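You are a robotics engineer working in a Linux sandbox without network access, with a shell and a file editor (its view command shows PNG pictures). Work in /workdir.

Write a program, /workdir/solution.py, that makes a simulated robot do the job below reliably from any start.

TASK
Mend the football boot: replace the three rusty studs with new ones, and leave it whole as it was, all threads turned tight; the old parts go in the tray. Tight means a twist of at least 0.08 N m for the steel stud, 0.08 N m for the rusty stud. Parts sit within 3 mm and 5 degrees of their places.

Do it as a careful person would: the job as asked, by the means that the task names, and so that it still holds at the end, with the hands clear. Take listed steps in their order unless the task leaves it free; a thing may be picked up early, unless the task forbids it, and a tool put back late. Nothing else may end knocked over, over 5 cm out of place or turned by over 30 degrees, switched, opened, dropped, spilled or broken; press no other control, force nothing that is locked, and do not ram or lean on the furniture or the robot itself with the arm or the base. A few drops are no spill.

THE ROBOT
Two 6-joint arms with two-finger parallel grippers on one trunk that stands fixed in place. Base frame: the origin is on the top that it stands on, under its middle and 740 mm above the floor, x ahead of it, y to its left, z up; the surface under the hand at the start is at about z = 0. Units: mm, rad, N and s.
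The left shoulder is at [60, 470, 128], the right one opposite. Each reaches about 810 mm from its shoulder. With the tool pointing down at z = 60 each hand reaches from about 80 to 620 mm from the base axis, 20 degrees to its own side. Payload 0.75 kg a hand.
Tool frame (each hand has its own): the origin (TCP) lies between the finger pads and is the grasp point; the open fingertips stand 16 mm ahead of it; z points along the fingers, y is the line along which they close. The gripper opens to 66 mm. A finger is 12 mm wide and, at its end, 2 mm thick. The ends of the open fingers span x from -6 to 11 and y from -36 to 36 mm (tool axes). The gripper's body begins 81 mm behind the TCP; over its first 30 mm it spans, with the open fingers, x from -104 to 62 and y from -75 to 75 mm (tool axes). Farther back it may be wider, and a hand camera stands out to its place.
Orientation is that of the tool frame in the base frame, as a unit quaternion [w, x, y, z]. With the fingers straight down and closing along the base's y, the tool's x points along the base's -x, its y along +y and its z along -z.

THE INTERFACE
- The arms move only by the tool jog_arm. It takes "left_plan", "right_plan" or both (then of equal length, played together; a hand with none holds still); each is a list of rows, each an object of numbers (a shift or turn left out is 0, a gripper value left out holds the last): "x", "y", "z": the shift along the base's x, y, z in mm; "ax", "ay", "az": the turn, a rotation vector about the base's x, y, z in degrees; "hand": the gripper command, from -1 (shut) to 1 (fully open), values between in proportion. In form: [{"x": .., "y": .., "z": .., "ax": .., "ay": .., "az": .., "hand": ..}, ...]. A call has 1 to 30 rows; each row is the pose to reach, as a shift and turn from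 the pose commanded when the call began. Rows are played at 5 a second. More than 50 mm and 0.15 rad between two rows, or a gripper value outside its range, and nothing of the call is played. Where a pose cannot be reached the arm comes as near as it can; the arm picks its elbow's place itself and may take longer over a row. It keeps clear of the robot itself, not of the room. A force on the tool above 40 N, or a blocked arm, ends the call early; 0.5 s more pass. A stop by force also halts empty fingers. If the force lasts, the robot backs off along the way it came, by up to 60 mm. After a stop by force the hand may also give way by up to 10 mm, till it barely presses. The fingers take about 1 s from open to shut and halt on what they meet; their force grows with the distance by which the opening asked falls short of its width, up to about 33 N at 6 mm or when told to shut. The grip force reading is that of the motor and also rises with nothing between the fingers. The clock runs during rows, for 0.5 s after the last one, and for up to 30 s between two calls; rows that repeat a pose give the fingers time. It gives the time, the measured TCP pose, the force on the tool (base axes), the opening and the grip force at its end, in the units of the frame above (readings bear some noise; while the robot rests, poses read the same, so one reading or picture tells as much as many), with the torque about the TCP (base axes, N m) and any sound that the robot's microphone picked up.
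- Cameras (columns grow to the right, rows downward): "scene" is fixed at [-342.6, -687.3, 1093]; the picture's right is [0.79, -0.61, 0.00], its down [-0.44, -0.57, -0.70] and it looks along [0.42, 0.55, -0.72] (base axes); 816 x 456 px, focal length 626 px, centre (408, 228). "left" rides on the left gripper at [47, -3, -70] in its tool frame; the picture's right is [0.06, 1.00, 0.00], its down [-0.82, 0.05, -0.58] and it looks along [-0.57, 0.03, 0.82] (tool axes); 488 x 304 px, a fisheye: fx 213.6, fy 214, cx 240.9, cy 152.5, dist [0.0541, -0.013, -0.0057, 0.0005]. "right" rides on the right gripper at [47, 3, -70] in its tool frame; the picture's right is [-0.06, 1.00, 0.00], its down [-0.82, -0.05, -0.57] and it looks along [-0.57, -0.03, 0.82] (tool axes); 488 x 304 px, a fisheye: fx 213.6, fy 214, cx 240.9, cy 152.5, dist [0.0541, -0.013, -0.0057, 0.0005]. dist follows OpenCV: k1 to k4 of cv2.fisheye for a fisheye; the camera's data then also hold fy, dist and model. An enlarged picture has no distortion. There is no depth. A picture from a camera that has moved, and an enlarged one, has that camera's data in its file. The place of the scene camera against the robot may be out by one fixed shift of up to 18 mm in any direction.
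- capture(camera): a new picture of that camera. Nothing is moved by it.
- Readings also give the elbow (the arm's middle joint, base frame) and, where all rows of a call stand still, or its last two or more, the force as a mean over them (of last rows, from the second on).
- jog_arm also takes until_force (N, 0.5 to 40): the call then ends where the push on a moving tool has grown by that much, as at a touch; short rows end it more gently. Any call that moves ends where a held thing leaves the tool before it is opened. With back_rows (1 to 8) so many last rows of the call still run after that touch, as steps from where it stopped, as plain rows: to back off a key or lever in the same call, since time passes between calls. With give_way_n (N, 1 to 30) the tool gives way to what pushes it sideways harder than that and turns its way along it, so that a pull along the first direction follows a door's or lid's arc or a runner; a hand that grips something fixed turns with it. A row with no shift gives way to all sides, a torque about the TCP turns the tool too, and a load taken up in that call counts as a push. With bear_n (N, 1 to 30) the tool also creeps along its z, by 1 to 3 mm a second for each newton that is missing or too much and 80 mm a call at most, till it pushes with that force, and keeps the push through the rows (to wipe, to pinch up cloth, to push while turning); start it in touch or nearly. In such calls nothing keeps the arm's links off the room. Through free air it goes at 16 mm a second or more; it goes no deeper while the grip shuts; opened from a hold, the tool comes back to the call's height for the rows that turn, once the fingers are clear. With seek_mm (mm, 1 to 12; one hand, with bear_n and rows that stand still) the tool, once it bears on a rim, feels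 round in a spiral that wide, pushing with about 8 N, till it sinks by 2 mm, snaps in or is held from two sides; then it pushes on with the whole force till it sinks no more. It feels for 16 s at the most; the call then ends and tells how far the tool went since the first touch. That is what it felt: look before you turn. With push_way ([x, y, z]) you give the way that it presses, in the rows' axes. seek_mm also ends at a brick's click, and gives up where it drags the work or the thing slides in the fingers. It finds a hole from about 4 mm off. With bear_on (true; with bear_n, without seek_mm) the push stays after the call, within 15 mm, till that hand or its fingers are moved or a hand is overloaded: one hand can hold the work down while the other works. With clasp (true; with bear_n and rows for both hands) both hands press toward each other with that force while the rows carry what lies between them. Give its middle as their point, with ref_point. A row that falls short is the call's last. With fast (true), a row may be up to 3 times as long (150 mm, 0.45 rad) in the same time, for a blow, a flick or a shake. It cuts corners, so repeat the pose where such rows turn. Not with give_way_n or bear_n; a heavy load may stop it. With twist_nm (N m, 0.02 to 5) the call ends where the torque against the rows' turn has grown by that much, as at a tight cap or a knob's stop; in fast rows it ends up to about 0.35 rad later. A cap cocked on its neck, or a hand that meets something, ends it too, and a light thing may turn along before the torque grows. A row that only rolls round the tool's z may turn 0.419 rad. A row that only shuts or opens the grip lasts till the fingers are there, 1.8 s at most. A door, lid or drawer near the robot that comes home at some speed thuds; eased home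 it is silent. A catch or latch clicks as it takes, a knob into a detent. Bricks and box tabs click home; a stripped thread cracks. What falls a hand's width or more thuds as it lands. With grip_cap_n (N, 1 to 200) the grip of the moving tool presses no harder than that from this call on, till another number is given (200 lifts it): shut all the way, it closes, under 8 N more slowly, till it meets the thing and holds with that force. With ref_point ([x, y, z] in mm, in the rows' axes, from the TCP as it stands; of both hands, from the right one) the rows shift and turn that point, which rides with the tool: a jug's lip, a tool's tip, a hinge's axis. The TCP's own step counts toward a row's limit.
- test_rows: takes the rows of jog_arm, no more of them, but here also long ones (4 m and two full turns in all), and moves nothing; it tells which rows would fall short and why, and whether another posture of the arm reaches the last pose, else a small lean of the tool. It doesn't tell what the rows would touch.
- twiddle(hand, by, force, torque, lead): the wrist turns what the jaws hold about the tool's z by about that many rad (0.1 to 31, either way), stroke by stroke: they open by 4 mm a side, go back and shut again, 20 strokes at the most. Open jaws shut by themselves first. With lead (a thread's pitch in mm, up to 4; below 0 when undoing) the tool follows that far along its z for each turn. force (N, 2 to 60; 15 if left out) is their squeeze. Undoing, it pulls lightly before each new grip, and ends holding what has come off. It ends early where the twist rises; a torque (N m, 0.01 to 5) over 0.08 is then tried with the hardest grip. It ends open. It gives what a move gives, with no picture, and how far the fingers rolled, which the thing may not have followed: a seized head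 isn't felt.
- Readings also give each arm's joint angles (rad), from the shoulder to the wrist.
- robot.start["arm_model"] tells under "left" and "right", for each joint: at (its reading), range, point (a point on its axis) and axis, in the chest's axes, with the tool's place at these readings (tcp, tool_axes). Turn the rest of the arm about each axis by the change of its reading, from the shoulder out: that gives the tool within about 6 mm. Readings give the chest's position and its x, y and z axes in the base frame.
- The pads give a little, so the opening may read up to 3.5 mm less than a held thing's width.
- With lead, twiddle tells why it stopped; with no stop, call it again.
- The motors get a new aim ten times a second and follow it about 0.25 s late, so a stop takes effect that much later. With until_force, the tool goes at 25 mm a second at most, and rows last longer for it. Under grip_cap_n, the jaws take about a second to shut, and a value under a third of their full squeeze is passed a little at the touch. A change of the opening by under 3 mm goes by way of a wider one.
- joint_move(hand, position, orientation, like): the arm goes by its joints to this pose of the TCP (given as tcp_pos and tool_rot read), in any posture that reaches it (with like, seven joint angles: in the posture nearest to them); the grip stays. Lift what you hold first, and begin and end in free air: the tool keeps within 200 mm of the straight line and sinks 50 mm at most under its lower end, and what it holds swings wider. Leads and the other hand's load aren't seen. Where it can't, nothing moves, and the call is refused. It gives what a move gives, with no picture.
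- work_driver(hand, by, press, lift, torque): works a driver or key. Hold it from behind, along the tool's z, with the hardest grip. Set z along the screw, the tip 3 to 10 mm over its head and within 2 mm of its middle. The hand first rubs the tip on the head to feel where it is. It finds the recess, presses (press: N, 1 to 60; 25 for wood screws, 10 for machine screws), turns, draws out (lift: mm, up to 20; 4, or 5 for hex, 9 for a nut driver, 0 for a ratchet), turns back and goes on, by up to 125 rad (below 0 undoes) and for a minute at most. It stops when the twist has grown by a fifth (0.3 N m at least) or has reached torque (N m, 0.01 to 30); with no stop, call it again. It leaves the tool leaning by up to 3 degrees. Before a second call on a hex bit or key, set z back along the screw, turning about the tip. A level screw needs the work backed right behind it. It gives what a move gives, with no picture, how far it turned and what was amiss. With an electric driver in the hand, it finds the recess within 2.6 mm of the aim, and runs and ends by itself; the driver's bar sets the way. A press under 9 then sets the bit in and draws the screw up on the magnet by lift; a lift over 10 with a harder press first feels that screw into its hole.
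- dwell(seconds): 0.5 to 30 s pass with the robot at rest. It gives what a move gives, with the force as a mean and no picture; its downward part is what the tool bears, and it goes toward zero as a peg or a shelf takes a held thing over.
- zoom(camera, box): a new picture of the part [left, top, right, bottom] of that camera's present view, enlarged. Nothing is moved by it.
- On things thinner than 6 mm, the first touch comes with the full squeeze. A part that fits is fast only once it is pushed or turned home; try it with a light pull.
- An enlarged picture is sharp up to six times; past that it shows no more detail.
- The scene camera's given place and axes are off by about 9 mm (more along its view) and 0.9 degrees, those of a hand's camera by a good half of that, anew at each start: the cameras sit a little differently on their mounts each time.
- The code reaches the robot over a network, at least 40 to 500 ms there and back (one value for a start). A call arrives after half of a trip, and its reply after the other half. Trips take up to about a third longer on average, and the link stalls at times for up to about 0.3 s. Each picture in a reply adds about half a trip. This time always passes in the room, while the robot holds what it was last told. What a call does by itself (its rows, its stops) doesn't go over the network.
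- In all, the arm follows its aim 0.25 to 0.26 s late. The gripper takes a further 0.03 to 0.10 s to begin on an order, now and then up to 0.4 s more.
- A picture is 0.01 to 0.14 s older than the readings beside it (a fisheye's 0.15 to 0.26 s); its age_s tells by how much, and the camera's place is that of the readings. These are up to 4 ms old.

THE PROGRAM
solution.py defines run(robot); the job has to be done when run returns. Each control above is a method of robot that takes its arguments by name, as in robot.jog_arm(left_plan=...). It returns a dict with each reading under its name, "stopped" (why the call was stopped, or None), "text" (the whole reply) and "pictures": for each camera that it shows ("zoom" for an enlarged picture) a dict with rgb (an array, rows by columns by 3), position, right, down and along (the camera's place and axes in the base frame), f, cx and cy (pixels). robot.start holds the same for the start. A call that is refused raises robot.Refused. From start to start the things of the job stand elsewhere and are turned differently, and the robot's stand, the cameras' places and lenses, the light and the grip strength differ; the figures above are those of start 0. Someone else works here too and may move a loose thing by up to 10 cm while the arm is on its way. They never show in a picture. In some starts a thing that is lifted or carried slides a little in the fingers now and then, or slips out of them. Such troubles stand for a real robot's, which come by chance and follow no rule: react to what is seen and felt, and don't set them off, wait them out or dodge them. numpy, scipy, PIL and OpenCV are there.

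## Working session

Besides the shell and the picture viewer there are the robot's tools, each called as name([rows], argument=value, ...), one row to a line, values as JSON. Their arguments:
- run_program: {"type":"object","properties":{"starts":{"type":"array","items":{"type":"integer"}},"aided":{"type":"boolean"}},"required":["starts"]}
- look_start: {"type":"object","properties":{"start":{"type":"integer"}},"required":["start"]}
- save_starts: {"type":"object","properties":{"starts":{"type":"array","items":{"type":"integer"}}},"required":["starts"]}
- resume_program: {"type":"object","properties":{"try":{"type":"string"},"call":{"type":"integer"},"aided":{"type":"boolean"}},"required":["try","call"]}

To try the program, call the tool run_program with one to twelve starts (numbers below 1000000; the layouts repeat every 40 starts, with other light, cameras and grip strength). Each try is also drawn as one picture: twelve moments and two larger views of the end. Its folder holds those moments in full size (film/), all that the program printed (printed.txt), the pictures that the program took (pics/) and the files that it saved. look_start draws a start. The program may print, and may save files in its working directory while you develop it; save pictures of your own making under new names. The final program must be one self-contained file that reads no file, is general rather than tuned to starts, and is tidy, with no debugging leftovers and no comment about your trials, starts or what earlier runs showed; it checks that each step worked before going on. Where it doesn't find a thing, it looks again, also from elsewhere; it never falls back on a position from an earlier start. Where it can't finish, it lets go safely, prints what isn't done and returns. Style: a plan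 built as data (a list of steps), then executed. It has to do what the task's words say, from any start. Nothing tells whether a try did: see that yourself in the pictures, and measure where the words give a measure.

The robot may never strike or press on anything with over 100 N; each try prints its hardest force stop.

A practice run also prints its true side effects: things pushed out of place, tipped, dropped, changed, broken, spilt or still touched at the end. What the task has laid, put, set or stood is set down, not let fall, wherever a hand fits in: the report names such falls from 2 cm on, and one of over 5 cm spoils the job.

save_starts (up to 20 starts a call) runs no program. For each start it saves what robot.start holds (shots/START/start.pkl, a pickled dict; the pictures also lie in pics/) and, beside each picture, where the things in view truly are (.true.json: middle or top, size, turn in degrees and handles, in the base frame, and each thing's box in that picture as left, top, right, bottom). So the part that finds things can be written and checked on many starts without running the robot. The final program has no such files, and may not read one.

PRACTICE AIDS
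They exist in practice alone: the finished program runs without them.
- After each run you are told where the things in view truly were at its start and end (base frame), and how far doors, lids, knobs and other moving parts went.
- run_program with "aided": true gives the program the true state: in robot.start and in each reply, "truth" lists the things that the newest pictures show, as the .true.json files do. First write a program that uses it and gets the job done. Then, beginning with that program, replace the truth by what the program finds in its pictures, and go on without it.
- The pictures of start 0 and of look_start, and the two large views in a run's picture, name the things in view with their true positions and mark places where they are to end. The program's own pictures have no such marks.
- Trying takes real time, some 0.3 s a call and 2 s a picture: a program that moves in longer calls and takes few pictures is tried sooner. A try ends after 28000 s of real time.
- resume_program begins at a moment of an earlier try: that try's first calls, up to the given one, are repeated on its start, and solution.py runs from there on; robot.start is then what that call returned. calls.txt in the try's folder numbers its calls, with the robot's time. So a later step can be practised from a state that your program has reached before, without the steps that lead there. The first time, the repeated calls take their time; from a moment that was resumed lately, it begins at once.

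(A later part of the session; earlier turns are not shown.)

```bash
cd /workdir && cat k_10*.py k_20*.py
```

```text
"""Mend the football boot: swap its rusty studs for new ones and put the old ones in the tray."""
import copy
import functools
import itertools

import cv2
import numpy as np
from scipy.cluster.vq import kmeans
from scipy.interpolate import CubicSpline
from scipy.optimize import least_squares
from scipy.sparse.csgraph import shortest_path
from scipy.spatial.transform import Rotation

# ---------------------------------------------------------------------------------------------
# Geometry. Lengths are in mm. A pose is a 4 x 4 matrix.
# ---------------------------------------------------------------------------------------------

UP = np.array([0.0, 0.0, 1.0])
POINTING_DOWN = np.diag([-1.0, 1.0, -1.0])


def unit(v):
    v = np.asarray(v, float)
    return v / np.maximum(np.linalg.norm(v, axis=-1, keepdims=True), 1e-12)


def norm(v):
    return np.linalg.norm(v, axis=-1)


def turn(degrees):
    """The rotation matrix of a rotation vector in degrees."""
    return Rotation.from_rotvec(np.radians(degrees)).as_matrix()


def turn_of(matrix):
    return np.degrees(Rotation.from_matrix(matrix).as_rotvec())


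def angle(a, b):
    return np.degrees(np.arccos(np.clip(np.sum(unit(a) * unit(b), axis=-1), -1, 1)))


def axes_along(way):
    """Axes whose z points this way and whose y is level."""
    z = unit(way)
    y = unit(np.cross(UP, z) + [0, 1e-9, 0])
    return np.stack([np.cross(y, z), y, z], axis=-1)


def tilting(a, b):
    """The least rotation that turns the direction a to b."""
    return turn(unit(np.cross(a, b)) * angle(a, b))


def on_table(x, y, yaw):
    return pose(turn([0, 0, yaw]), [x, y, 0])


def yaw_of(frame):
    return np.degrees(np.arctan2(frame[1, 0], frame[0, 0]))


def pose(rotation=np.eye(3), place=(0, 0, 0)):
    rotation, place = np.asarray(rotation, float), np.asarray(place, float)
    result = np.zeros(np.broadcast_shapes(rotation.shape[:-2], place.shape[:-1]) + (4, 4))
    result[..., :3, :3], result[..., :3, 3], result[..., 3, 3] = rotation, place, 1
    return result


def small_pose(x):
    """A pose from a shift and a rotation vector in degrees."""
    return pose(turn(x[3:6]), x[:3])


def pose_gap(a, b):
    """The shift and the turn (degrees) that take pose a to pose b."""
    return np.concatenate([b[..., :3, 3] - a[..., :3, 3],
                           turn_of(b[..., :3, :3] @ np.swapaxes(a[..., :3, :3], -1, -2))], axis=-1)


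def moved_by(frame, gap):
    return pose(turn(gap[..., 3:]) @ frame[:3, :3], frame[:3, 3] + gap[..., :3])


def shifted(frame, shift):
    result = frame.copy()
    result[..., :3, 3] += shift
    return result


def apply(frame, points):
    return np.asarray(points, float) @ np.swapaxes(frame[..., :3, :3], -1, -2) + (
        frame[:3, 3] if frame.ndim == 2 else frame[..., None, :3, 3])


inv = np.linalg.inv


def about(axis, radians):
    """Rotation matrices about the x, y or z axis (0, 1, 2)."""
    c, s = np.cos(radians), np.sin(radians)
    i, j = (axis + 1) % 3, (axis + 2) % 3
    result = np.zeros(np.shape(radians) + (3, 3))
    result[..., axis, axis], result[..., i, i], result[..., j, j] = 1, c, c
    result[..., j, i], result[..., i, j] = s, -s
    return result


class Kinematics:
    """A six-joint arm with a spherical wrist, measured off robot.start["arm_model"]."""

    JOINTS = [0, 1, 3, 4, 5, 6]
    TOOL = np.array([[0.0, 0, 1], [0, 1, 0], [-1, 0, 0]])

    def __init__(self, model, chest):
        point = np.array(model["point"])
        self.limits = np.array(model["range"])[self.JOINTS]
        self.sign = np.sign(model["axis"][0][2])
        self.shoulder = point[1] + chest
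        upper = point[3] - point[1]
        self.upper, self.fore = norm(upper), norm(point[5] - point[3])
        self.hand = norm(np.array(model["tcp"]) - point[5])
        outward = about(2, self.sign * model["at"][0])[:, 0]
        self.lean = np.arctan2(upper @ outward, upper[2]) - model["at"][1]

    def links(self, q):
        """The elbow's and wrist's places, the forearm's axes and the tool's pose."""
        q = np.moveaxis(np.asarray(q, float), -1, 0)
        base = about(2, self.sign * q[0])
        elbow = self.shoulder + self.upper * (base @ about(1, q[1] + self.lean))[..., 2]
        fore = base @ about(1, q[1] + q[2] - np.pi / 2) @ about(0, self.sign * q[3])
        wrist = elbow + self.fore * fore[..., 0]
        tool = fore @ about(1, q[4]) @ about(0, self.sign * q[5]) @ self.TOOL
        return elbow, wrist, fore, pose(tool, wrist + self.hand * tool[..., 2])

    def forward(self, q):
        return self.links(q)[3]

    def inverse(self, tool):
        """Joint angles with the elbow up and the wrist bent down; nan where out of reach."""
        reach = tool[..., :3, 3] - self.hand * tool[..., :3, 2] - self.shoulder
        heading, distance = np.arctan2(reach[..., 1], reach[..., 0]), norm(reach)
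        with np.errstate(invalid="ignore"):
            inner = np.arccos((distance ** 2 + self.upper ** 2 - self.fore ** 2) / (2 * distance * self.upper))
            bend = np.arccos((distance ** 2 - self.upper ** 2 - self.fore ** 2) / (2 * self.fore * self.upper))
        q1 = np.arccos(reach[..., 2] / distance) - inner - self.lean
        q2 = bend + self.lean
        fore = about(2, heading) @ about(1, q1 + q2 - np.pi / 2)
        m = np.swapaxes(fore, -1, -2) @ tool[..., :3, :3] @ self.TOOL.T
        return np.stack([self.sign * heading, q1, q2, self.sign * np.arctan2(m[..., 1, 0], -m[..., 2, 0]),
                         np.arccos(np.clip(m[..., 0, 0], -1, 1)),
                         self.sign * np.arctan2(m[..., 0, 1], m[..., 0, 2])], axis=-1)

    def slack(self, q):
        """How far (rad) the joints are from their ends, from a straight elbow and a straight wrist."""
        low, high = self.limits.T.copy()
        low[2], low[4] = self.lean + 0.15, 0.25
        return np.nan_to_num(np.minimum(q - low, high - q).min(axis=-1), nan=-1.0)


# ---------------------------------------------------------------------------------------------
# Pictures, and fitting the outlines of known shapes to them.
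# ---------------------------------------------------------------------------------------------

TIP = 16.0                  # the fingertips' distance ahead of the TCP
FULL_OPENING = 66.0
FINGER_TIP = (-1.8, 8.0)     # a fingertip's extent along the tool's x

# A stud along its axis, from the end of its shank: (radius, height) of the rims of its head.
STUD_RIMS = np.array([[9.0, 6.0], [9.5, 6.8], [9.5, 15.0], [5.6, 24.5], [4.0, 26.0]])
SHANK_RADIUS, SHANK_LENGTH, STUD_RADIUS = 2.5, 6.0, 9.5
STUD_BAND, STUD_MIDDLE, STUD_LENGTH = 10.5, 13.0, 26.0     # the band is the middle of its knurl

# The boot, upside down on its stand. Its frame lies on the table under the sole's middle, y to the heel.
SOLE_RIM = np.array([
    [7.5, -143.8], [23.0, -139.5], [39.1, -126.3], [49.3, -105.6], [50.2, -80.0], [47.9, -50.1],
    [40.6, -23.0], [33.4, 2.1], [32.1, 27.5], [35.9, 59.9], [38.0, 90.0], [34.7, 109.4], [22.6, 125.4],
    [0.0, 133.6], [-22.1, 125.6], [-34.8, 109.5], [-38.9, 85.0], [-40.1, 55.0], [-41.4, 20.0],
    [-45.8, -15.2], [-48.5, -50.0], [-43.4, -87.1], [-33.9, -111.8], [-14.8, -133.7]])
SOLE_THICKNESS = ((-140, -100, -60, -17, 25, 68, 110), (4.4, 6.0, 6.7, 8.8, 9.3, 9.7, 11.9))     # at these y
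SOCKETS = np.array([[-22.0, -95.0], [27.1, -95.0], [-26.9, -40.0], [28.1, -40.0], [-21.1, 95.0], [21.1, 95.0]])
SOLE_TOP, SOCKET_TOP = 150.0, 157.0
SINK_RADIUS, HOLE_RADIUS, THREAD_LENGTH = 4.25, 2.8, 5.0     # a socket's hole is countersunk
STRAP = (-26.0, 9.2, 24.7, 151.9)      # its free end's x, its two edges' y, its height


class Shot:
    """A picture. For a hand's camera it also holds the arm's joints and the grip's opening."""

    def __init__(self, picture, joints=None, opening=None):
        self.rgb, self.joints, self.opening = picture["rgb"], joints, opening
        self.focal = np.array([picture["f"], picture.get("fy", picture["f"])], float)
        self.centre = np.array([picture["cx"], picture["cy"]], float)
        self.fisheye = picture.get("dist")
        self.size = np.array(self.rgb.shape[1::-1])
        axes = np.array([picture["right"], picture["down"], picture["along"]]).T
        self.camera = pose(Rotation.from_matrix(axes).as_matrix(), picture["position"])
        self.hidden = np.zeros(self.rgb.shape[:2], np.uint8)

    def pixels(self, points):
        """Where points in the camera's frame show."""
        if self.fisheye is None:
            return self.centre + self.focal * points[..., :2] / np.maximum(points[..., 2:], 1e-3)
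        theta = np.arctan2(norm(points[..., :2]), points[..., 2])
        bent = theta * np.polyval(np.r_[self.fisheye[::-1], 1], theta ** 2)
        return self.centre + self.focal * unit(points[..., :2]) * bent[..., None]

    def project(self, points):
        return self.pixels(apply(inv(self.camera), points))

    def rays(self, pixels):
        flat = (np.asarray(pixels, float) - self.centre) / self.focal
        return unit(np.concatenate([flat, np.ones(flat.shape[:-1] + (1,))], axis=-1)) @ self.camera[:3, :3].T

    def on_level(self, pixels, height):
        rays = self.rays(pixels)
        return self.camera[:3, 3] + rays * (height - self.camera[2, 3]) / np.minimum(rays[..., 2:], -1e-3)

    def sees(self, pixels, border=1):
        inside = np.all((pixels >= border) & (pixels < self.size - border), axis=-1)
        at = np.clip(pixels, 0, self.size - 1).astype(int)
        return inside & (self.hidden[at[..., 1], at[..., 0]] == 0)

    def hide(self, points, grow=3):
        """Marks the convex body with these corners (camera's frame) as blocking the view."""
        points = points[points[:, 2] > 2]
        if len(points) > 2:
            hull = cv2.convexHull(np.clip(self.pixels(points), -20000, 20000).astype(np.int32))
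            cv2.fillConvexPoly(self.hidden, hull, 1)
            cv2.polylines(self.hidden, [hull], True, 1, 2 * grow)

    def hide_things(self, bodies):
        for corners in bodies:
            self.hide(apply(inv(self.camera), corners))

    def colours(self, pixels, blur=0.7):
        image = cv2.GaussianBlur(self.rgb.astype(np.float32), (0, 0), blur)
        flat = (pixels.reshape(len(pixels), -1, 2) - 0.5).astype(np.float32)
        taken = cv2.remap(image, flat[..., 0], flat[..., 1], cv2.INTER_LINEAR, borderMode=cv2.BORDER_REPLICATE)
        return taken.reshape(pixels.shape[:-1] + (3,))


def normals_of(shot, frame, points, tangents, outward):
    """The picture's unit normals of an outline, turned to the side that `outward` shows on."""
    at = shot.pixels(apply(frame, points))
    along = unit(shot.pixels(apply(frame, points + 0.1 * tangents)) - at)
    normals = np.c_[along[:, 1], -along[:, 0]]
    side = np.sum(normals * (shot.pixels(apply(frame, points + 0.1 * outward)) - at), axis=1)
    return normals * np.where(side < 0, -1, 1)[:, None]


def rings(rims, count=40):
    a = np.linspace(0, 2 * np.pi, count, endpoint=False)
    return np.vstack([np.c_[r * np.cos(a), r * np.sin(a), np.full(count, z)] for r, z in rims])


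def hull_outline(shot, frame, corners, spacing=1.2):
    """Points on the outline of a convex body, with their outward normals in the picture."""
    at = shot.pixels(apply(frame, corners))
    first = cv2.convexHull(at.astype(np.float32), returnPoints=False)[:, 0]
    second = np.roll(first, -1)
    length = np.r_[0, np.cumsum(norm(at[second] - at[first]))]
    count = int(np.sum(norm(corners[second] - corners[first])) / spacing)
    where = (np.arange(count) + 0.5) / count * length[-1]
    edge = np.searchsorted(length, where) - 1
    part = ((where - length[edge]) / np.diff(length)[edge])[:, None]
    along = unit(at[second] - at[first])[edge]
    return corners[first][edge] * (1 - part) + corners[second][edge] * part, np.c_[along[:, 1], -along[:, 0]]


def log_step(colours):
    """The change of log colour across each place of the profiles, from inside to outside."""
    logs = np.log(colours + 12)
    return logs[:, 4:] - logs[:, :-4]


def lighter_outside(colours):
    return log_step(colours).mean(axis=2) / 0.12


def whiter_inside(colours):
    return -log_step(colours.min(axis=2)) / 0.12


def contrast(step):
    grey = step.mean(axis=2, keepdims=True)
    return np.hypot(grey[..., 0] / 0.10, norm(step - grey) / 0.045)


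def any_edge(colours):
    return contrast(log_step(colours))


def fit_outline(shot, outline, frame_of, x, spread, reaches, prior=None, within=1.0):
    """Fits the parameters x of a shape's pose frame_of(x), given in the camera's frame, to the picture.

    outline(frame) lists the shape's edges as (points, picture normals, edge measure). `spread` is how far
    x may be from `prior`; `reaches` are the search distances in pixels, round by round.
    Returns x, the share of the visible outline that lies `within` so many pixels of edges, and the covariance of x.
    """
    x, spread = np.array(x, float), np.asarray(spread, float)
    prior = x.copy() if prior is None else np.asarray(prior, float)
    share, information = 0.0, np.diag(spread ** -2)
    for reach in reaches:
        frame = frame_of(x)
        step = max(0.5, reach / 16)
        offsets = np.arange(-np.ceil(reach / step) - 2, np.ceil(reach / step) + 3) * step
        found = []
        for points, normals, measure in outline(frame):
            at = shot.pixels(apply(frame, points))
            keep = shot.sees(at, 3)
            if keep.any():
                profile = at[keep, None] + normals[keep, None] * offsets[:, None]
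                strength = measure(shot.colours(profile, max(0.7, step))) * shot.sees(profile[:, 2:-2])
                found.append((points[keep], normals[keep], at[keep], strength))
        if sum(len(f[0]) for f in found) < 12:
            return x, 0.0, np.diag(spread ** 2)
        points, normals, at, strength = (np.concatenate(f) for f in zip(*found))
        left, middle, right = strength[:, :-2], strength[:, 1:-1], strength[:, 2:]
        peak = (middle > left) & (middle >= right) & (middle > 0.45)
        bend = np.where(peak, left - 2 * middle + right, -1)
        edge = offsets[3:-3] + step * peak * 0.5 * (left - right) / bend
        weight = peak * np.minimum(middle, 3.0) ** 2

        def moved(y):
            return np.sum((shot.pixels(apply(frame_of(y), points)) - at) * normals, axis=1)

        slope = np.array([(moved(x + 0.01 * e) / 0.01) for e in np.eye(len(x))]).T
        change = np.zeros(len(x))
        for width in reach * np.array([0.7, 0.5, 0.35, 0.25, 0.2, 0.2]) + 0.4:
            miss = edge - (slope @ change)[:, None]
            near = weight * np.exp(-0.5 * (miss / width) ** 2)
            total = near.sum(axis=1) + 1e-9
            target = np.sum(near * edge, axis=1) / total
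            trust = total / (total + 0.7) / (2.5 * width) ** 2
            information = slope.T @ (slope * trust[:, None]) + np.diag(spread ** -2)
            change = np.linalg.solve(information, slope.T @ (trust * target) + (prior - x) / spread ** 2)
        x = x + change
        share = np.mean(np.any(peak & (np.abs(miss) < within), axis=1))
    return x, share, inv(information)


def finger_outline(shot, frame):
    """The straight edges of both fingertips."""
    (low, high), edges = FINGER_TIP, []
    for side in (-1, 1):
        for start, way, outward, count in (((high, 0, TIP), (low - high, 0, 0), (0, 0, 1), 8),
                                           ((low, 0, TIP), (-6.8, 0, -40), (-1, 0, 0), 16),
                                           ((high, 1.4, TIP), (4.9, 10.7, -25), (0, 1, 0.4), 16)):
            flip = np.array([1, side, 1])
            points = (np.add(start, np.outer(np.linspace(0.1, 0.9, count), way)) + [0, shot.opening / 2, 0]) * flip
            normals = normals_of(shot, frame, points, unit(way) * flip, np.multiply(outward, flip))
            edges.append((points, normals, lighter_outside))
    return edges


def finger_corners(opening):
    """The corners of convex pieces that cover the two fingers, in the tool's frame."""
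    sections = ((TIP, *FINGER_TIP, 1.4), (-30, -9.6, 19.6, 21), (-42, -11.7, 33, 24), (-62, -16, 33, 24))
    for side in (-1, 1):
        for pair in zip(sections, sections[1:]):
            yield np.array([[x, side * (opening / 2 + y), z] for z, low, high, thick in pair
                            for x in (low, high) for y in (0, thick)])


def sole_curves(count=150):
    """The sole's upper and lower rims with their tangents; the toe curls down a little."""
    closed = np.vstack([SOLE_RIM, SOLE_RIM[:1]])
    knots = np.r_[0, np.cumsum(norm(np.diff(closed, axis=0)))]
    spline = CubicSpline(knots, closed, bc_type="periodic")
    along = np.linspace(0, knots[-1], count, endpoint=False)
    rim, tangents = spline(along), np.c_[unit(spline(along, 1)), np.zeros(count)]
    curl = -2.3 * np.clip((-95 - rim[:, 1]) / 48, 0, 1) ** 2 - 0.95 * np.clip((-35 - rim[:, 1]) / 60, 0, 2)
    upper, outward = np.c_[rim, 148.6 + curl], np.cross(tangents, UP)
    thickness = np.interp(rim[:, 1], *SOLE_THICKNESS)
    return upper, upper - thickness[:, None] * UP - 0.8 * outward, tangents, outward


SOLE_UPPER, SOLE_LOWER, SOLE_TANGENT, SOLE_OUTWARD = sole_curves()
STUD_HEAD = rings(STUD_RIMS)
STUD_SHANK = rings([[SHANK_RADIUS, 0], [SHANK_RADIUS, SHANK_LENGTH]], 16)
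STUD_BODY = np.vstack([STUD_HEAD, STUD_SHANK])
BOSS = rings([[10.5, -1], [10.5, SHANK_LENGTH]])     # about a seat
STRAP_BODY = np.array(list(itertools.product((STRAP[0], 40), STRAP[1:3], (SOLE_TOP, STRAP[3]))))


def around(middle, radius):
    """Points that span a ball about a place."""
    return middle + radius * np.vstack([np.eye(3), -np.eye(3)])


def seat(socket):
    """The end of the shank of a stud that is screwed home, in the boot's frame."""
    return np.r_[SOCKETS[socket], SOCKET_TOP - SHANK_LENGTH]


def depth_inside(shot, frame, body, points):
    """By how many pixels these points lie inside the outline of a convex body."""
    hull = cv2.convexHull(shot.pixels(apply(frame, body)).astype(np.float32))
    return np.array([cv2.pointPolygonTest(hull, tuple(at), True) for at in shot.pixels(apply(frame, points))])


def stud_outline(shot, frame, spacing=1.0, with_shank=True):
    """The edges of a stud: around its head, around the head's ends and along its shank, as far as they show."""
    eye = inv(frame)[:3, 3]
    edges = [(*hull_outline(shot, frame, STUD_HEAD, 1.2 * spacing), any_edge)]
    for rim, facing, step in ((STUD_RIMS[-1], 1, 0.8), (STUD_RIMS[0], -1, 1.5)):
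        if facing * unit(eye - rim[1] * UP)[2] > 0.15:
            points, normals = hull_outline(shot, frame, rings([rim]), step * spacing)
            inner = depth_inside(shot, frame, STUD_HEAD, points) > 2
            edges.append((points[inner], normals[inner], any_edge))
    if with_shank:
        points, normals = hull_outline(shot, frame, STUD_SHANK, 0.8 * spacing)
        clear = (eye[2] < SHANK_LENGTH) | (depth_inside(shot, frame, STUD_HEAD, points) < -2)
        shown = clear & (points[:, 2] < SHANK_LENGTH - 0.5)
        edges.append((points[shown], normals[shown], any_edge))
    return edges


def boot_outline(shot, frame, tight, bare):
    """The edges of the sole, of the strap on it, of the sockets that are bare and of the studs that are tight."""
    normals = normals_of(shot, frame, SOLE_UPPER, SOLE_TANGENT, SOLE_OUTWARD)
    lower = np.sum((shot.pixels(apply(frame, SOLE_LOWER)) - shot.pixels(apply(frame, SOLE_UPPER))) * normals, 1) > 0
    edges = [(np.where(lower[:, None], SOLE_LOWER, SOLE_UPPER), normals, whiter_inside)]
    end, near, far, height = STRAP
    eye = inv(frame)[:3, 3]
    for start, way, outward, count in (((end, near), (54, 0), (0, -1, 0), 14), ((end, far), (54, 0), (0, 1, 0), 14),
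                                       ((end, near), (0, far - near), (-1, 0, 0), 5)):
        points = np.c_[np.add(start, np.outer(np.linspace(0.08, 0.92, count), way)), np.full(count, height)]
        points[:, 2] -= 1.6 * ((eye - points) @ outward > 0)
        edges.append((points, normals_of(shot, frame, points, unit(np.r_[way, 0]), np.array(outward)), lighter_outside))
    for socket in bare:
        sink, hole = (rings([[radius, SHANK_LENGTH + radius - SINK_RADIUS]]) + seat(socket) for radius in (SINK_RADIUS, HOLE_RADIUS))
        points, normals = hull_outline(shot, frame, hole, 0.6)
        shown = depth_inside(shot, frame, sink, points) > 0.5
        edges += [(*hull_outline(shot, frame, sink, 0.9), any_edge), (points[shown], normals[shown], lighter_outside)]
    for socket in set(range(len(SOCKETS))) - set(bare):
        clear = [depth_inside(shot, frame, STUD_HEAD + seat(socket), edge[0]) < -4 for edge in edges]
        edges = [(points[keep], normals[keep], measure) for (points, normals, measure), keep in zip(edges, clear)]
    for socket in tight:
        edges += [(points + seat(socket), normals, measure) for points, normals, measure
                  in stud_outline(shot, frame @ pose(place=seat(socket)), 2.0, False)]
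    return edges
```

```bash
cd /workdir && cat k_30*.py k_40*.py | head -330
```

```text
# ---------------------------------------------------------------------------------------------
# One arm: its readings, what they are off by, its camera and its moves.
# ---------------------------------------------------------------------------------------------

class Trouble(Exception):
    """A step did not work out."""


class NoWay(Trouble):
    """There is no free way to where an arm was to go."""


class Arm:
    # What the readings may be off by: six joints (degrees), the hand on the wrist and the arm's foot (mm, degrees).
    ERROR_SPREAD = np.array([1.0, 0.7, 0.7, 3.0, 3.0, 3.0, 0.4, 0.4, 0.5, 0.3, 0.3, 0.3, 2.0, 2.0, 3.0])

    def __init__(self, robot, name):
        self.robot, self.name = robot, name
        start = robot.start
        self.chain = Kinematics(start["arm_model"][name], np.array(start["chest position"]))
        self.error = np.zeros(len(self.ERROR_SPREAD))
        self.fixes = []
        self.stud = self.hold = self.table_tint = self.aim = self.stopped = None
        self.parked = self.chain.inverse(pose(POINTING_DOWN, [290, self.chain.shoulder[1], 320]))
        self.note(start)
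        self.lens = Shot(start["pictures"][name])
        self.mount = inv(self.read) @ self.lens.camera
        self.given_mount = self.mount.copy()

    def note(self, reply):
        w, x, y, z = reply[self.name + "_tool_rot"]
        self.read = pose(Rotation.from_quat([x, y, z, w]).as_matrix(), reply[self.name + "_tcp_pos"])
        self.joints = np.array(reply[self.name + "_joint angles"])[Kinematics.JOINTS]
        self.opening = reply[self.name + "_width"]
        self.force = np.array(reply[self.name + "_wrist_force"])
        self.moment = np.array(reply[self.name + "_moment"])
        return reply

    def links(self, joints, error=None):
        """Where the elbow, the wrist and the tool truly are when the joints are read so."""
        error = self.error if error is None else error
        elbow, wrist, _, tool = self.chain.links(joints + np.radians(error[:6]))
        return elbow + error[12:], wrist + error[12:], shifted(tool @ small_pose(error[6:12]), error[12:])

    def truly(self, read, error=None):
        """Where the tool truly is when its pose is read so."""
        return self.links(self.chain.inverse(read), error)[2]

    def joints_for(self, tool):
        """How the joints read when the tool truly is there."""
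        joints = self.chain.inverse(shifted(tool, -self.error[12:]) @ inv(small_pose(self.error[6:12])))
        return joints - np.radians(self.error[:6])

    def as_read(self, tool):
        return self.chain.forward(self.joints_for(tool))

    @property
    def tool(self):
        return self.truly(self.read)

    def misfit(self, error, boot):
        """How badly these errors of the readings explain where the camera was seen to be against the boot."""
        read, seen, covariance = (np.array(column) for column in zip(*self.fixes))
        age = np.where(np.arange(len(read)) == len(read) - 1, 0.3, 1.0)
        covariance = covariance + np.diag([0.7] * 3 + [0.3] * 3) ** 2 * age[:, None, None] ** 2
        gap = pose_gap(self.truly(read, error) @ self.mount, boot @ seen)
        return np.r_[np.linalg.solve(np.linalg.cholesky(covariance), gap[..., None]).ravel(), error / self.ERROR_SPREAD]

    # -- looking

    def picture(self, box, hide_load=True):
        reply = self.robot.zoom(camera=self.name, box=[float(b) for b in box])
        shot = Shot(reply["pictures"]["zoom"], self.joints, self.opening)
        shot.read = self.read
        shot.camera = self.tool @ self.mount
        for corners in finger_corners(self.opening):
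            shot.hide(apply(inv(self.mount), corners))
        if hide_load and self.hold is not None:
            shot.hide_things([apply(self.tool @ self.hold, part) for part in (STUD_HEAD, STUD_SHANK)])
        return shot

    def look_at(self, points, border=8, hide_load=True):
        """An enlarged picture that just holds these points, as far as the camera's view does."""
        at = self.lens.pixels(apply(inv(self.tool @ self.mount), np.reshape(points, (-1, 3))))
        low, high = at.min(axis=0) - border, at.max(axis=0) + border
        size = self.lens.size
        half = np.minimum(np.maximum((high - low) / 2, 40), [150, size[1] / 2])
        middle = np.clip((low + high) / 2, half, size - half)
        return self.picture(np.r_[middle - half, middle + half], hide_load)

    def calibrate_camera(self):
        """Finds how the camera sits on the hand, from the open fingers in its picture."""
        shot = self.picture([130, 50, 354, 250])
        shot.hidden[:] = 0

        def frame_of(x):
            return inv(small_pose(x) @ self.given_mount)

        fits = [fit_outline(shot, lambda frame: finger_outline(shot, frame), frame_of, [x, y, 0, 0, 0, 0],
                            [6, 6, 6, 0.4, 0.4, 0.4], (30, 16, 8, 4, 2, 2), np.zeros(6))
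                for x, y in ((0, 0), (4, 3), (-4, 3), (4, -3), (-4, -3))]
        x, share, _ = max(fits, key=lambda fit: fit[1])
        if share > 0.7:
            self.mount = small_pose(x) @ self.given_mount
        return share > 0.7

    # -- moving

    def lead(self, joints, way):
        """How far the joints' commands must lead to hold them against gravity and to move them this way."""
        elbow, wrist, _, tool = self.chain.links(joints)
        outward = about(2, self.chain.sign * joints[0])[:, 0]
        upper, fore, hand = np.diff([self.chain.shoulder, elbow, wrist, tool[:3, 3]], axis=0) @ outward / 100
        sag = [0, 5.0 * upper + 3.6 * fore + 0.5 * hand, 2.4 * fore + 2.2 * hand, 0, 1 + 1.2 * hand, 0]
        friction = [2, max(3, 2.9 * upper + 3.3 * fore), 1 + 2.6 * abs(fore), 3, 4.5, 2]
        return (np.multiply(friction, way) - sag) / 1000

    def take_aim(self):
        """Commands the present pose outright: the arm stops pressing, and its commanded pose is known from here on."""
        self.aim = self.chain.forward(self.joints + self.lead(self.joints, 0))
        x, y, z, w = Rotation.from_matrix(self.aim[:3, :3]).as_quat()
        try:
            self.note(self.robot.joint_move(hand=self.name, position=self.aim[:3, 3].tolist(), orientation=[w, x, y, z]))
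        except self.robot.Refused:
            self.aim = self.read

    def play(self, gaps, opening=None, **options):
        """Plays rows, each a shift and a turn from the pose commanded so far. Tells if all were played."""
        rows = [dict(zip(("x", "y", "z", "ax", "ay", "az"), map(float, gap))) for gap in gaps]
        for row in rows if opening is not None else ():
            row["hand"] = float(np.clip(2 * opening / FULL_OPENING - 1, -1, 1))
        self.stopped = self.note(self.robot.jog_arm(**{self.name + "_plan": rows}, **options))["stopped"]
        self.aim = moved_by(self.aim, gaps[-1])
        lag = pose_gap(self.chain.forward(self.joints + self.lead(self.joints, 0)), self.aim)
        if self.stopped is None and (norm(lag[:3]) > 22 or norm(lag[3:]) > 12):
            self.stopped = "it fell short"
        DBG('lag', self, lag)
        if self.stopped is not None:
            self.take_aim()
        return self.stopped is None

    def command(self, aims, step=40.0, **options):
        """Commands these poses one after the other, in rows no longer than `step`."""
        rows = []
        for start, end in zip([self.aim] + list(aims), aims):
            gap = pose_gap(start, end)
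            count = int(max(1, np.ceil(norm(gap[:3]) / step), np.ceil(norm(gap[3:]) / 8)))
            rows += [moved_by(start, gap * k / count) for k in range(1, count + 1)]
        return all(self.play([pose_gap(self.aim, row) for row in rows[first:first + 20]], **options)
                   for first in range(0, len(rows), 20))

    def rows_between(self, first, last):
        tools = self.chain.forward(np.linspace(first, last, 9))
        gaps = pose_gap(tools[:-1], tools[1:])
        return int(8 * max(norm(gaps[:, :3]).max() / 36, norm(gaps[:, 3:]).max() / 7.4)) + 1

    def follow(self, path, **options):
        """Takes the joints through these angles."""
        if np.isnan(path).any():
            raise Trouble(f"the {self.name} arm does not reach that far")
        ways = np.clip(np.diff([self.joints] + list(path), axis=0) / 0.0015, -1, 1)
        return self.command([self.chain.forward(q + self.lead(q, way)) for q, way in zip(path, ways)], **options)

    def slide(self, tool, step=20.0, **options):
        """Goes straight to a pose."""
        start = self.tool
        gap = pose_gap(start, tool)
        count = int(max(1, np.ceil(norm(gap[:3]) / step), np.ceil(norm(gap[3:]) / 6)))
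        return self.follow(self.joints_for(moved_by(start, np.linspace(0, gap, count + 1)[1:])), **options)

    def jog(self, shift, step=30.0, **options):
        return self.command([shifted(self.aim, shift)], step, **options)

    def grip(self, opening, **options):
        return self.play(np.zeros((1, 6)), opening, **options)

    def roll(self, radians, step=0.4, **options):
        """Turns the last joint alone."""
        count = int(np.ceil(abs(radians) / step))
        whole = np.r_[0, 0, 0, self.aim[:3, 2] * np.degrees(radians)]
        return self.play([whole * k / count for k in range(1, count + 1)], **options)

    def settle(self, tool, within=1.0, rounds=8, point=(0, 0, TIP)):
        """Brings a point of the tool to its place in this pose, with as few of the heavy joints as will do."""
        goal = self.as_read(tool) @ pose(place=point)
        weight = np.array([1, 1, 1, 0.6, 0.6, 0.6])

        def miss(joints):
            return pose_gap(self.chain.forward(joints) @ pose(place=point), goal) * weight

        push = np.zeros(6)
        for _ in range(rounds):
            joints = self.chain.inverse(self.read)
            gap = miss(joints)
            if norm(gap) < within:
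                return True
            slope = np.array([(gap - miss(joints + 1e-4 * e)) / 1e-4 for e in np.eye(6)]).T
            for free in ([3, 4, 5], [2, 3, 4, 5], [0, 2, 3, 4, 5], [0, 1, 2, 3, 4, 5]):
                change = np.zeros(6)
                change[free] = np.linalg.lstsq(slope[:, free], gap, rcond=None)[0]
                if norm(gap - slope @ change) < 0.6 * within:
                    break
            way = np.clip(change / 0.0015, -1, 1)
            push *= np.sign(push) == np.sign(change)
            if not self.command([self.chain.forward(joints + change + push + self.lead(joints, way))]):
                return False
            stuck = (self.chain.inverse(self.read) - joints) * way < 0.3 * np.abs(change)
            push = np.clip(push + stuck * 0.0025 * way, -0.008, 0.008)
        return norm(miss(self.chain.inverse(self.read))) < within

    def ease_in(self, tool):
        """Takes the open fingers to a pose among things; they stop at what they touch."""
        def miss():
            return norm(apply(self.tool, TIP * UP) - apply(tool, TIP * UP))

        for _ in range(3):
            if self.slide(tool, 5, until_force=12):
                break
        if miss() < 6:
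            self.settle(tool)
        DBG('at', self, 'eased in', tool)
        if miss() > 3:
            raise Trouble("the fingers do not get to the stud")


# ---------------------------------------------------------------------------------------------
# What stands on the table, and ways for an arm to move clear of it.
# ---------------------------------------------------------------------------------------------

TRAY_HALF, TRAY_FLOOR = np.array([65.0, 50.0, 14.0]), 4.0
BLOCK_HALF = np.array([65.0, 75.0, 10.5])
PLATE, PLATE_HALF = pose(place=[0, 44, 0]), np.array([55.0, 81.0, 13.0])     # the foot of the boot's stand
BOOT_UNDERSIDE = ((-144, -100, -60, 10, 130), (118, 104, 90, 62, 58))        # its height at these y
LEAFLET_WIDTH, LEAFLET_LENGTH, LEAFLET_LEAN = 420.0, 305.0, 30.0
TALLEST = 275.0

# What the robot keeps its hands out of: the radius and height about an arm's foot and about the trunk, and its mast.
ARM_FOOT, TRUNK = (114.0, 82.0), ((58.0, 58.0), (42.0, 135.0))
MAST = (pose(turn([0, -19.3, 0]), [33, 0, 0]), (0, 0, 900), 28)

# Balls (x, y, z, radius) that cover the hand, in the tool's frame: wrist, both cameras and the fingers' rail.
BODY_BALLS = np.array(
    [[0, 0, -110, 30], [0, 0, -142, 36], [0, 0, -170, 38], [52, 0, -78, 13], [34, 0, -82, 8], [-38, 0, -118, 15]]
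    + [[x, y, z, 18] for x, z in ((-88, -109), (-72, -116), (-55, -120)) for y in (-10, 10)]
    + [[x, y, z, 7.5] for x in (-17, 17) for z in (-74, -88) for y in np.linspace(-69, 69, 11)], float)


def finger_balls(opening):
    """Small balls along the edges of the two fingers."""
    sizes = ((-69, -48, -32, TIP), (-22, -24, -18, FINGER_TIP[0]), (22, 29, 20, FINGER_TIP[1]), (26, 27, 24, 1.4))
    balls = []
    for z in (16, 13, 10, 6, 2, -3, -9, -16, -24, -32, -40, -48, -58):
        low, high, thick = (np.interp(z, sizes[0], size) for size in sizes[1:])
        balls += [[x, side * (opening / 2 + y), z, 0.03 * (TIP - z)] for side in (-1, 1)
                  for x, y in ((low, thick), ((low + high) / 2, thick), (high, thick), (0.6 * low, 0), (high, 0))]
    return np.array(balls)


def sole_distances(reach=260):
    """A map, one cell a millimetre, of the distance to the sole's rim; below zero inside."""
    inside = np.zeros((2 * reach + 1, 2 * reach + 1), np.uint8)
    cv2.fillPoly(inside, [np.round(SOLE_UPPER[:, 1::-1] + reach).astype(np.int32)], 1)
    return cv2.distanceTransform(1 - inside, cv2.DIST_L2, 5) - cv2.distanceTransform(inside, cv2.DIST_L2, 5)


class Stud:
    """A stud's frame has its origin at the end of the shank and its z toward the tip of the head."""

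    def __init__(self, frame, rusty, socket=None):
        self.frame, self.rusty, self.socket = frame, rusty, socket
        self.threaded = self.tight = socket is not None
        self.in_tray = False

    @property
    def middle(self):
        return apply(self.frame, [0, 0, STUD_MIDDLE])

    @property
    def on_sole(self):
        return self.socket is None and self.middle[2] > SOLE_TOP

    @property
    def done(self):
        return self.in_tray if self.rusty else self.tight


class Room:
    """Things are boxes with rounded edges: (frame, half sizes, radius of the rounding)."""

    SOLE = sole_distances()

    def __init__(self, shoulders):
        self.boot = self.tray = self.block = self.leaflet = None
        self.surveyed = False
        self.studs = []
        self.shunned = []     # (arm, pose of its tool) where a grip has failed
        self.robot, self.cylinders = [MAST], [(np.zeros(3), size) for size in TRUNK]
        for foot in np.multiply(shoulders, [1, 1, 0]):
            self.cylinders.append((foot, ARM_FOOT))
            self.robot += [(pose(place=foot), (0, 0, 110), 72), (pose(place=foot - [130, 0, 0]), (75, 60, 75), 0)]

    def stud_in(self, socket):
        return next((stud for stud in self.studs if stud.socket == socket), None)

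    def bare_sockets(self):
        return [socket for socket in range(len(SOCKETS)) if self.stud_in(socket) is None]

    def standing_in(self, socket, height=THREAD_LENGTH, boot=None):
        """The frame of a stud that stands so far out of a socket; left to itself it stands loose on the thread."""
        return (self.boot if boot is None else boot) @ pose(place=seat(socket) + height * UP)

    def platforms(self):
        """The flat things that a stud may rest on, as (frame, half sizes, height)."""
        listed = ((self.block, BLOCK_HALF, 2 * BLOCK_HALF[2]), (self.boot @ PLATE, PLATE_HALF, PLATE_HALF[2]),
                  (self.tray, TRAY_HALF, TRAY_FLOOR))
        return [platform for platform in listed if platform[0] is not None]

    def level(self, place):
        """The height of the surface under this place."""
        if place[2] > SOLE_TOP and self.beside_sole(apply(inv(self.boot), place)) < -12:
            return SOLE_TOP
        return next((height for frame, half, height in self.platforms() if lies_over(place, frame, half)), 0.0)

    def beside_sole(self, local):
        """How far points in the boot's frame lie outside the sole's rim, as seen from above."""
        cell = np.clip(np.round(local[..., :2] + len(self.SOLE) // 2), 0, len(self.SOLE) - 1).astype(int)
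        return self.SOLE[cell[..., 0], cell[..., 1]]
```

```bash
cd /workdir && cat k_30*.py k_40*.py | tail -n +331
```

```text
    def in_front_of(self, place):
        """Convex bodies that cover what of the boot may hide this place from above."""
        bodies = [apply(stud.frame, STUD_HEAD) for stud in self.studs if stud.socket is not None]
        return bodies + [apply(self.boot, np.vstack([SOLE_UPPER, SOLE_LOWER]))] * int(place[2] < SOLE_TOP)

    def in_tray(self, place):
        return self.tray is not None and lies_over(place, self.tray, TRAY_HALF)

    def solids(self, without=None):
        solids = list(self.robot)
        if not self.surveyed:
            return solids + [(pose(), (900, 900, TALLEST), 0)]
        solids += [(self.boot @ PLATE, PLATE_HALF, 0), (self.boot @ pose(place=[0, 75, 0]), (0, 0, 80), 30)]
        solids += [(self.boot @ pose(place=[*socket, SOCKET_TOP - 4]), (5, 5, 0), 4) for socket in SOCKETS]
        solids += [(stud.frame @ pose(place=[0, 0, 13]), (0, 0, 4), STUD_RADIUS) for stud in self.studs if stud is not without]
        if self.block is not None:
            solids.append((shifted(self.block, BLOCK_HALF * UP), BLOCK_HALF, 0))
        if self.leaflet is not None:
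            panel = self.leaflet @ pose(turn([0, LEAFLET_LEAN, 0])) @ pose(place=[40, 0, LEAFLET_LENGTH / 2])
            solids += [(panel, (40, LEAFLET_WIDTH / 2, LEAFLET_LENGTH / 2), 2),
                       (self.leaflet @ pose(place=[130, 0, 0]), (70, LEAFLET_WIDTH / 2, 100), 2)]
        if self.tray is not None:
            for axis, side in ((0, -1), (0, 1), (1, -1), (1, 1)):
                across = np.eye(3)[axis]
                wall = pose(place=TRAY_HALF * UP + side * across * (TRAY_HALF - 4))
                solids.append((self.tray @ wall, np.where(across, 4, TRAY_HALF), 0))
        return solids

    def distance(self, points, without=None):
        """How far points are from the nearest thing above the table."""
        flat = np.reshape(points, (-1, 3))
        nearest = np.full(len(flat), 99.0)
        for frame, half, radius in self.solids(without):
            near = np.flatnonzero(norm(flat - frame[:3, 3]) < norm(half) + radius + 70)
            beyond = np.abs((flat[near] - frame[:3, 3]) @ frame[:3, :3]) - half
            nearest[near] = np.minimum(nearest[near], outside(beyond) - radius)
        for foot, size in self.cylinders:
            nearest = np.minimum(nearest, outside(np.c_[norm(flat[:, :2] - foot[:2]), flat[:, 2]] - size))
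        if self.surveyed:
            local = apply(inv(self.boot), flat)
            above, below = local[:, 2] - SOLE_TOP - 1, np.interp(local[:, 1], *BOOT_UNDERSIDE) - local[:, 2]
            nearest = np.minimum(nearest, outside(np.c_[self.beside_sole(local), np.maximum(above, below)]))
        return nearest.reshape(np.shape(points)[:-1])

    def clearance(self, arm, joints, opening, without=None, load=None):
        """The arm's least distance to anything, for each row of joint angles; -99 where it cannot go."""
        result = np.full(len(joints), -99.0)
        able = arm.chain.slack(joints) > 0.03
        elbow, wrist, tool = arm.links(joints[able])
        balls = np.vstack([BODY_BALLS, finger_balls(opening)])
        if load is not None:
            balls = np.vstack([balls, np.r_[apply(load, [0, 0, 12]), 11]])
        hand = apply(tool, balls[:, :3])
        forearm = wrist[:, None] + (elbow - wrist)[:, None] * np.linspace(0, 0.8, 6)[:, None]
        points, radii = np.concatenate([hand, forearm], axis=1), np.r_[balls[:, 3], 48, 48, 42, 32, 32, 32]
        over_table = points[..., 2] - radii     # the table's height is known better than anything else
        gaps = np.minimum(self.distance(points, without) - radii, np.minimum(over_table + 4, 2.5 * over_table - 2))
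        upper = (elbow - arm.chain.shoulder)[:, None]
        from_shoulder = hand[:, :len(BODY_BALLS)] - arm.chain.shoulder
        part = np.clip(np.sum(from_shoulder * upper, axis=2, keepdims=True) / arm.chain.upper ** 2, 0, 1)
        own = norm(from_shoulder - part * upper) - BODY_BALLS[:, 3] - 30
        result[able] = np.minimum(gaps.min(axis=1), own.min(axis=1))
        return result

    def in_sight(self, eyes, target, without=None, width=8.0):
        """Whether nothing stands between each of these places and the target."""
        part = np.linspace(0.06, 0.95, 24)[:, None]
        return np.all(self.distance(target + (eyes[:, None] - target) * part, without) > width * (1 - part.T), axis=1)

    def way(self, arm, goal):
        """Joint angles that lead from where the arm is to `goal`, clear of everything; None if there are none."""
        def gaps(joints):
            return self.clearance(arm, joints, arm.opening, load=arm.hold)

        def free(a, b):
            path = np.linspace(a, b, int(np.max(np.abs(b - a) * [45, 45, 35, 20, 20, 8])) + 2)
            path = path[np.all(norm(path[:, None] - ends) > 0.04, axis=1)]
            needed = np.min(at_ends - 1.5 + 25 * norm(path[:, None, :5] - ends[:, :5]), axis=1)
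            return np.all(gaps(path) > np.minimum(needed, 18))

        ends = np.array([arm.joints, goal])
        at_ends = np.maximum(gaps(ends), 0)
        chance = np.random.default_rng(0)
        nodes, blocked = ends, set()
        for spread in (0, 0.12, 0.25, 0.5):
            if spread:
                more = ends[0] + np.clip(chance.uniform(-0.5, 1.5, (150, 1)), 0, 1) * (ends[1] - ends[0])
                more += spread * (chance.normal(size=(150, 6)) * [0.6, 0.6, 1, 1, 1, 0.5] - [0, 1, 0.5, 0, 0, 0])
                nodes = np.vstack([nodes, more[gaps(more) > 22][:40]])
            length = norm((nodes[:, None] - nodes) * [1, 1, 0.8, 0.4, 0.4, 0.1]) + 0.05
            for _ in range(150):
                for a, b in blocked:
                    length[a, b] = length[b, a] = 0
                before = shortest_path(length, indices=1, return_predecessors=True)[1]
                if before[0] < 0:
                    break
                stops = [0]
                while stops[-1] != 1:
                    stops.append(before[stops[-1]])
                bad = {(a, b) for a, b in zip(stops, stops[1:]) if not free(nodes[a], nodes[b])}
                if not bad:
                    return nodes[stops]
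                blocked |= bad
        return None


def lies_over(place, frame, half):
    return np.all(np.abs(apply(inv(frame), place)[:2]) < half[:2])


def outside(beyond):
    """The distance to a box, from how far a point lies beyond each pair of its faces."""
    return norm(np.maximum(beyond, 0)) + np.minimum(beyond.max(axis=-1), 0)


# ---------------------------------------------------------------------------------------------
# Ways to hold a stud. A hold is the stud's pose in the tool's frame.
# ---------------------------------------------------------------------------------------------

HELD_OPENING, OPENING, PINCH_OPENING = 18.0, 32.0, 35.0
BACK_OFF, HOVER, DRAG_HEIGHT = 40.0, 30.0, 3.0
STROKE = 5.6              # rad of the last joint
TURNING_HEIGHT = 10.3     # of the fingertips on a stud that is home; they so stay clear of the socket's boss
SLANTS = np.array([0, 10, 20, 30, 38, 45, 52, 60, 68, 78, 90, 102, 114])
SLANTS = np.r_[SLANTS, -SLANTS[1:]]


def hold_at(slant):
    """The hold in which the fingers lie at this angle (degrees) to the stud's axis."""
    pinch = [1.2 + 1.8 * min(1, abs(slant) / 45), 0, TIP - 5.5]
    return pose(place=pinch) @ pose(turn([0, slant, 0]) @ POINTING_DOWN) @ pose(place=[0, 0, -STUD_BAND])


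HOLDS = np.array([hold_at(slant) for slant in SLANTS])
AROUND = pose(about(2, np.radians(np.arange(0, 360, 10))))
ATTITUDES = np.array([turn([0, 0, heading]) @ turn([0, lean, 0]) @ POINTING_DOWN
                      for lean in (-45, -30, -15, 0, 15, 30, 45, 58) for heading in range(0, 360, 15)])
TRAY_PLACES = np.array([[x, y, TRAY_FLOOR] for x in (-34, -17, 0, 17, 34) for y in (-18, 0, 18)])


def backed_off(tool, distance=BACK_OFF):
    return tool @ pose(place=[0, 0, -distance])


def cost_of(room, arm, tools, without=None, opening=OPENING, lift=HOVER):
    """How awkward it is to grip or let go at these poses of the tool; inf where it cannot be done.

    The open hand must have room there and on its way back, and the shut one on its way up.
    """
    flat = tools.reshape(-1, 4, 4)
    joints = arm.joints_for(flat)
    gap = room.clearance(arm, joints, opening, without)
    for moved, width in ((backed_off(flat, 15), opening), (backed_off(flat), opening),
                         (shifted(flat, 0.4 * lift * UP), HELD_OPENING), (shifted(flat, lift * UP), HELD_OPENING)):
        some = gap > 0
        there = arm.joints_for(moved[some])
        steady = np.abs(there - joints[some]).max(axis=1) < 0.6
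        gap[some] = np.minimum(gap[some], np.where(steady, room.clearance(arm, there, width, without), -99))
    cramped = np.interp(gap, (1, 3.5, 7, 15), (14, 2.7, 1.5, 0.75)) + 0.1 / np.clip(arm.chain.slack(joints), 0.03, 0.3)
    low_view = np.maximum(angle(flat[:, :3, :3] @ (arm.mount[:3, 3] - [0, 0, TIP]), UP) - 40, 0) / 20
    cost = cramped + low_view ** 2 + angle(-flat[:, :3, 2], UP) / 60
    for failed in (tool for other, tool in room.shunned if other is arm):
        off = pose_gap(failed, flat)
        cost += 8 * np.exp(-(norm(off[:, :3]) / 25) ** 2 - (norm(off[:, 3:]) / 25) ** 2)
    return np.where(gap > 1, cost, np.inf).reshape(tools.shape[:-2])


def reaches(room, arm, frame, holds, without=None):
    """For each hold and each turn about the axis of a stud at `frame`: the tool's pose, and what it costs."""
    tools = frame @ AROUND @ inv(holds)[:, None]
    return tools, cost_of(room, arm, tools, without)


def layings(room, arm, hold, places):
    """For each place and each attitude of the tool: its pose when the stud it holds rests there, and what it costs."""
    stud = pose(ATTITUDES) @ hold
    lowest = apply(stud, STUD_BODY)[..., 2].min(axis=1)
    tools = pose(ATTITUDES, places[:, None] - np.c_[apply(stud, [STUD_MIDDLE * UP])[:, 0, :2], lowest])
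    room_there = room.distance(places + STUD_MIDDLE * UP)[:, None]
    return tools, cost_of(room, arm, tools) + np.where(room_there > 12, 60 / np.clip(room_there, 12, 40), np.inf)


def best_pinch(room, arm, stud):
    """What it costs to pinch a resting stud anyhow, from whatever side has room, and the tool's pose for it."""
    chance = np.random.default_rng(len(room.shunned))
    x = chance.uniform(-1, 1, (3000, 5))
    for spread in (0.2, 0.1, 0.05, 0):
        heading, lean, cant = np.radians(x[:, :3] * [180, 60, 20]).T
        axes = about(2, heading) @ about(1, lean) @ about(0, cant) @ POINTING_DOWN
        on_stud, on_fingers = np.outer(14 + 5 * x[:, 3], UP), np.outer(x[:, 4], [2, 0, 0]) + [3, 0, TIP - 4.5]
        tools = pose(axes, apply(stud.frame, on_stud)) @ pose(place=-on_fingers)
        width = 2 * np.abs(apply(inv(tools) @ stud.frame, STUD_BODY)[..., 1]).max(axis=1)
        cost = cost_of(room, arm, tools, stud, PINCH_OPENING, DRAG_HEIGHT) + np.abs(on_stud[:, 2] - STUD_BAND) / 5
        cost += np.where(width < PINCH_OPENING - 7, 2 * np.abs(axes[..., 1] @ stud.frame[:3, 2]), np.inf)
        best = np.argsort(cost)[:20]
        more = np.repeat(x[best], 20, axis=0) + spread * chance.normal(size=(400, 5)) * [0.5, 1, 2, 4, 4]
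        x = np.clip(np.vstack([x[best], more]), -1, 1)
    return cost[best[0]], tools[best[0]]


def drags(room, arm, stud, tool):
    """Shifts and turns that drag a stud pinched at this pose along its surface, and what they cost; the best first."""
    moves = np.random.default_rng(len(room.shunned)).uniform(-1, 1, (240, 6)) * [110, 110, 0, 0, 0, 90]
    moves *= np.linspace(0.3, 1, len(moves))[:, None]
    hold, raised = inv(tool) @ stud.frame, shifted(tool, DRAG_HEIGHT * UP)
    gaps = [room.clearance(arm, arm.joints_for(moved_by(raised, part * moves)), HELD_OPENING, stud, hold)
            for part in (0.1, 0.2, 0.35, 0.5, 0.65, 0.8)]
    places = stud.middle + moves[:, :3]
    cost = cost_of(room, arm, moved_by(tool, moves), stud, PINCH_OPENING, DRAG_HEIGHT) + 4 / np.clip(np.min(gaps, axis=0), 1, 8)
    for height, ample in ((0, 40), (100, 90)):
        cost += 3 * (1 - np.minimum(room.distance(places + height * UP, stud), ample) / ample)
    level = np.abs([room.level(place) for place in places] - apply(stud.frame, STUD_BODY)[:, 2].min()) < 7
    cost[~level | (np.min(gaps, axis=0) < 0.5)] = np.inf
    order = np.argsort(cost)[:np.isfinite(cost).sum()]
    return moves[order], cost[order]


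def cheapest(tools, cost):
    if not np.isfinite(cost).any():
        raise Trouble("there is no room for the hand")
    return tools[np.unravel_index(cost.argmin(), cost.shape)]


def turning_pose(arm, stud, last_joint):
    """The tool upright about a stud that is screwed home at this frame, with the arm's last joint so."""
    tool = pose(POINTING_DOWN, stud[:3, 3] + (TURNING_HEIGHT + TIP) * UP)
    roll = arm.chain.sign * (np.asarray(last_joint) - arm.joints_for(tool)[5])
    return tool @ pose(about(2, np.nan_to_num(roll))) @ pose(place=[-0.6, 0, 0])


def lined_up(tool, hold, frame):
    """The tool's pose, turned as little as may be from `tool`, that puts the stud it holds so on the frame's z axis."""
    axes = tilting((tool @ hold)[:3, 2], frame[:3, 2]) @ tool[:3, :3]
    return pose(axes, frame[:3, 3] - axes @ hold[:3, 3])


def slant_of(hold):
    return np.degrees(np.arctan2(-hold[..., 0, 2], -hold[..., 2, 2]))


def holds_squarely(hold):
    """Whether the fingers are on the stud's knurl, and not just on its cone."""
    return apply(inv(hold), [3, 0, TIP - 2])[2] < STUD_RIMS[2, 1] - 1
```

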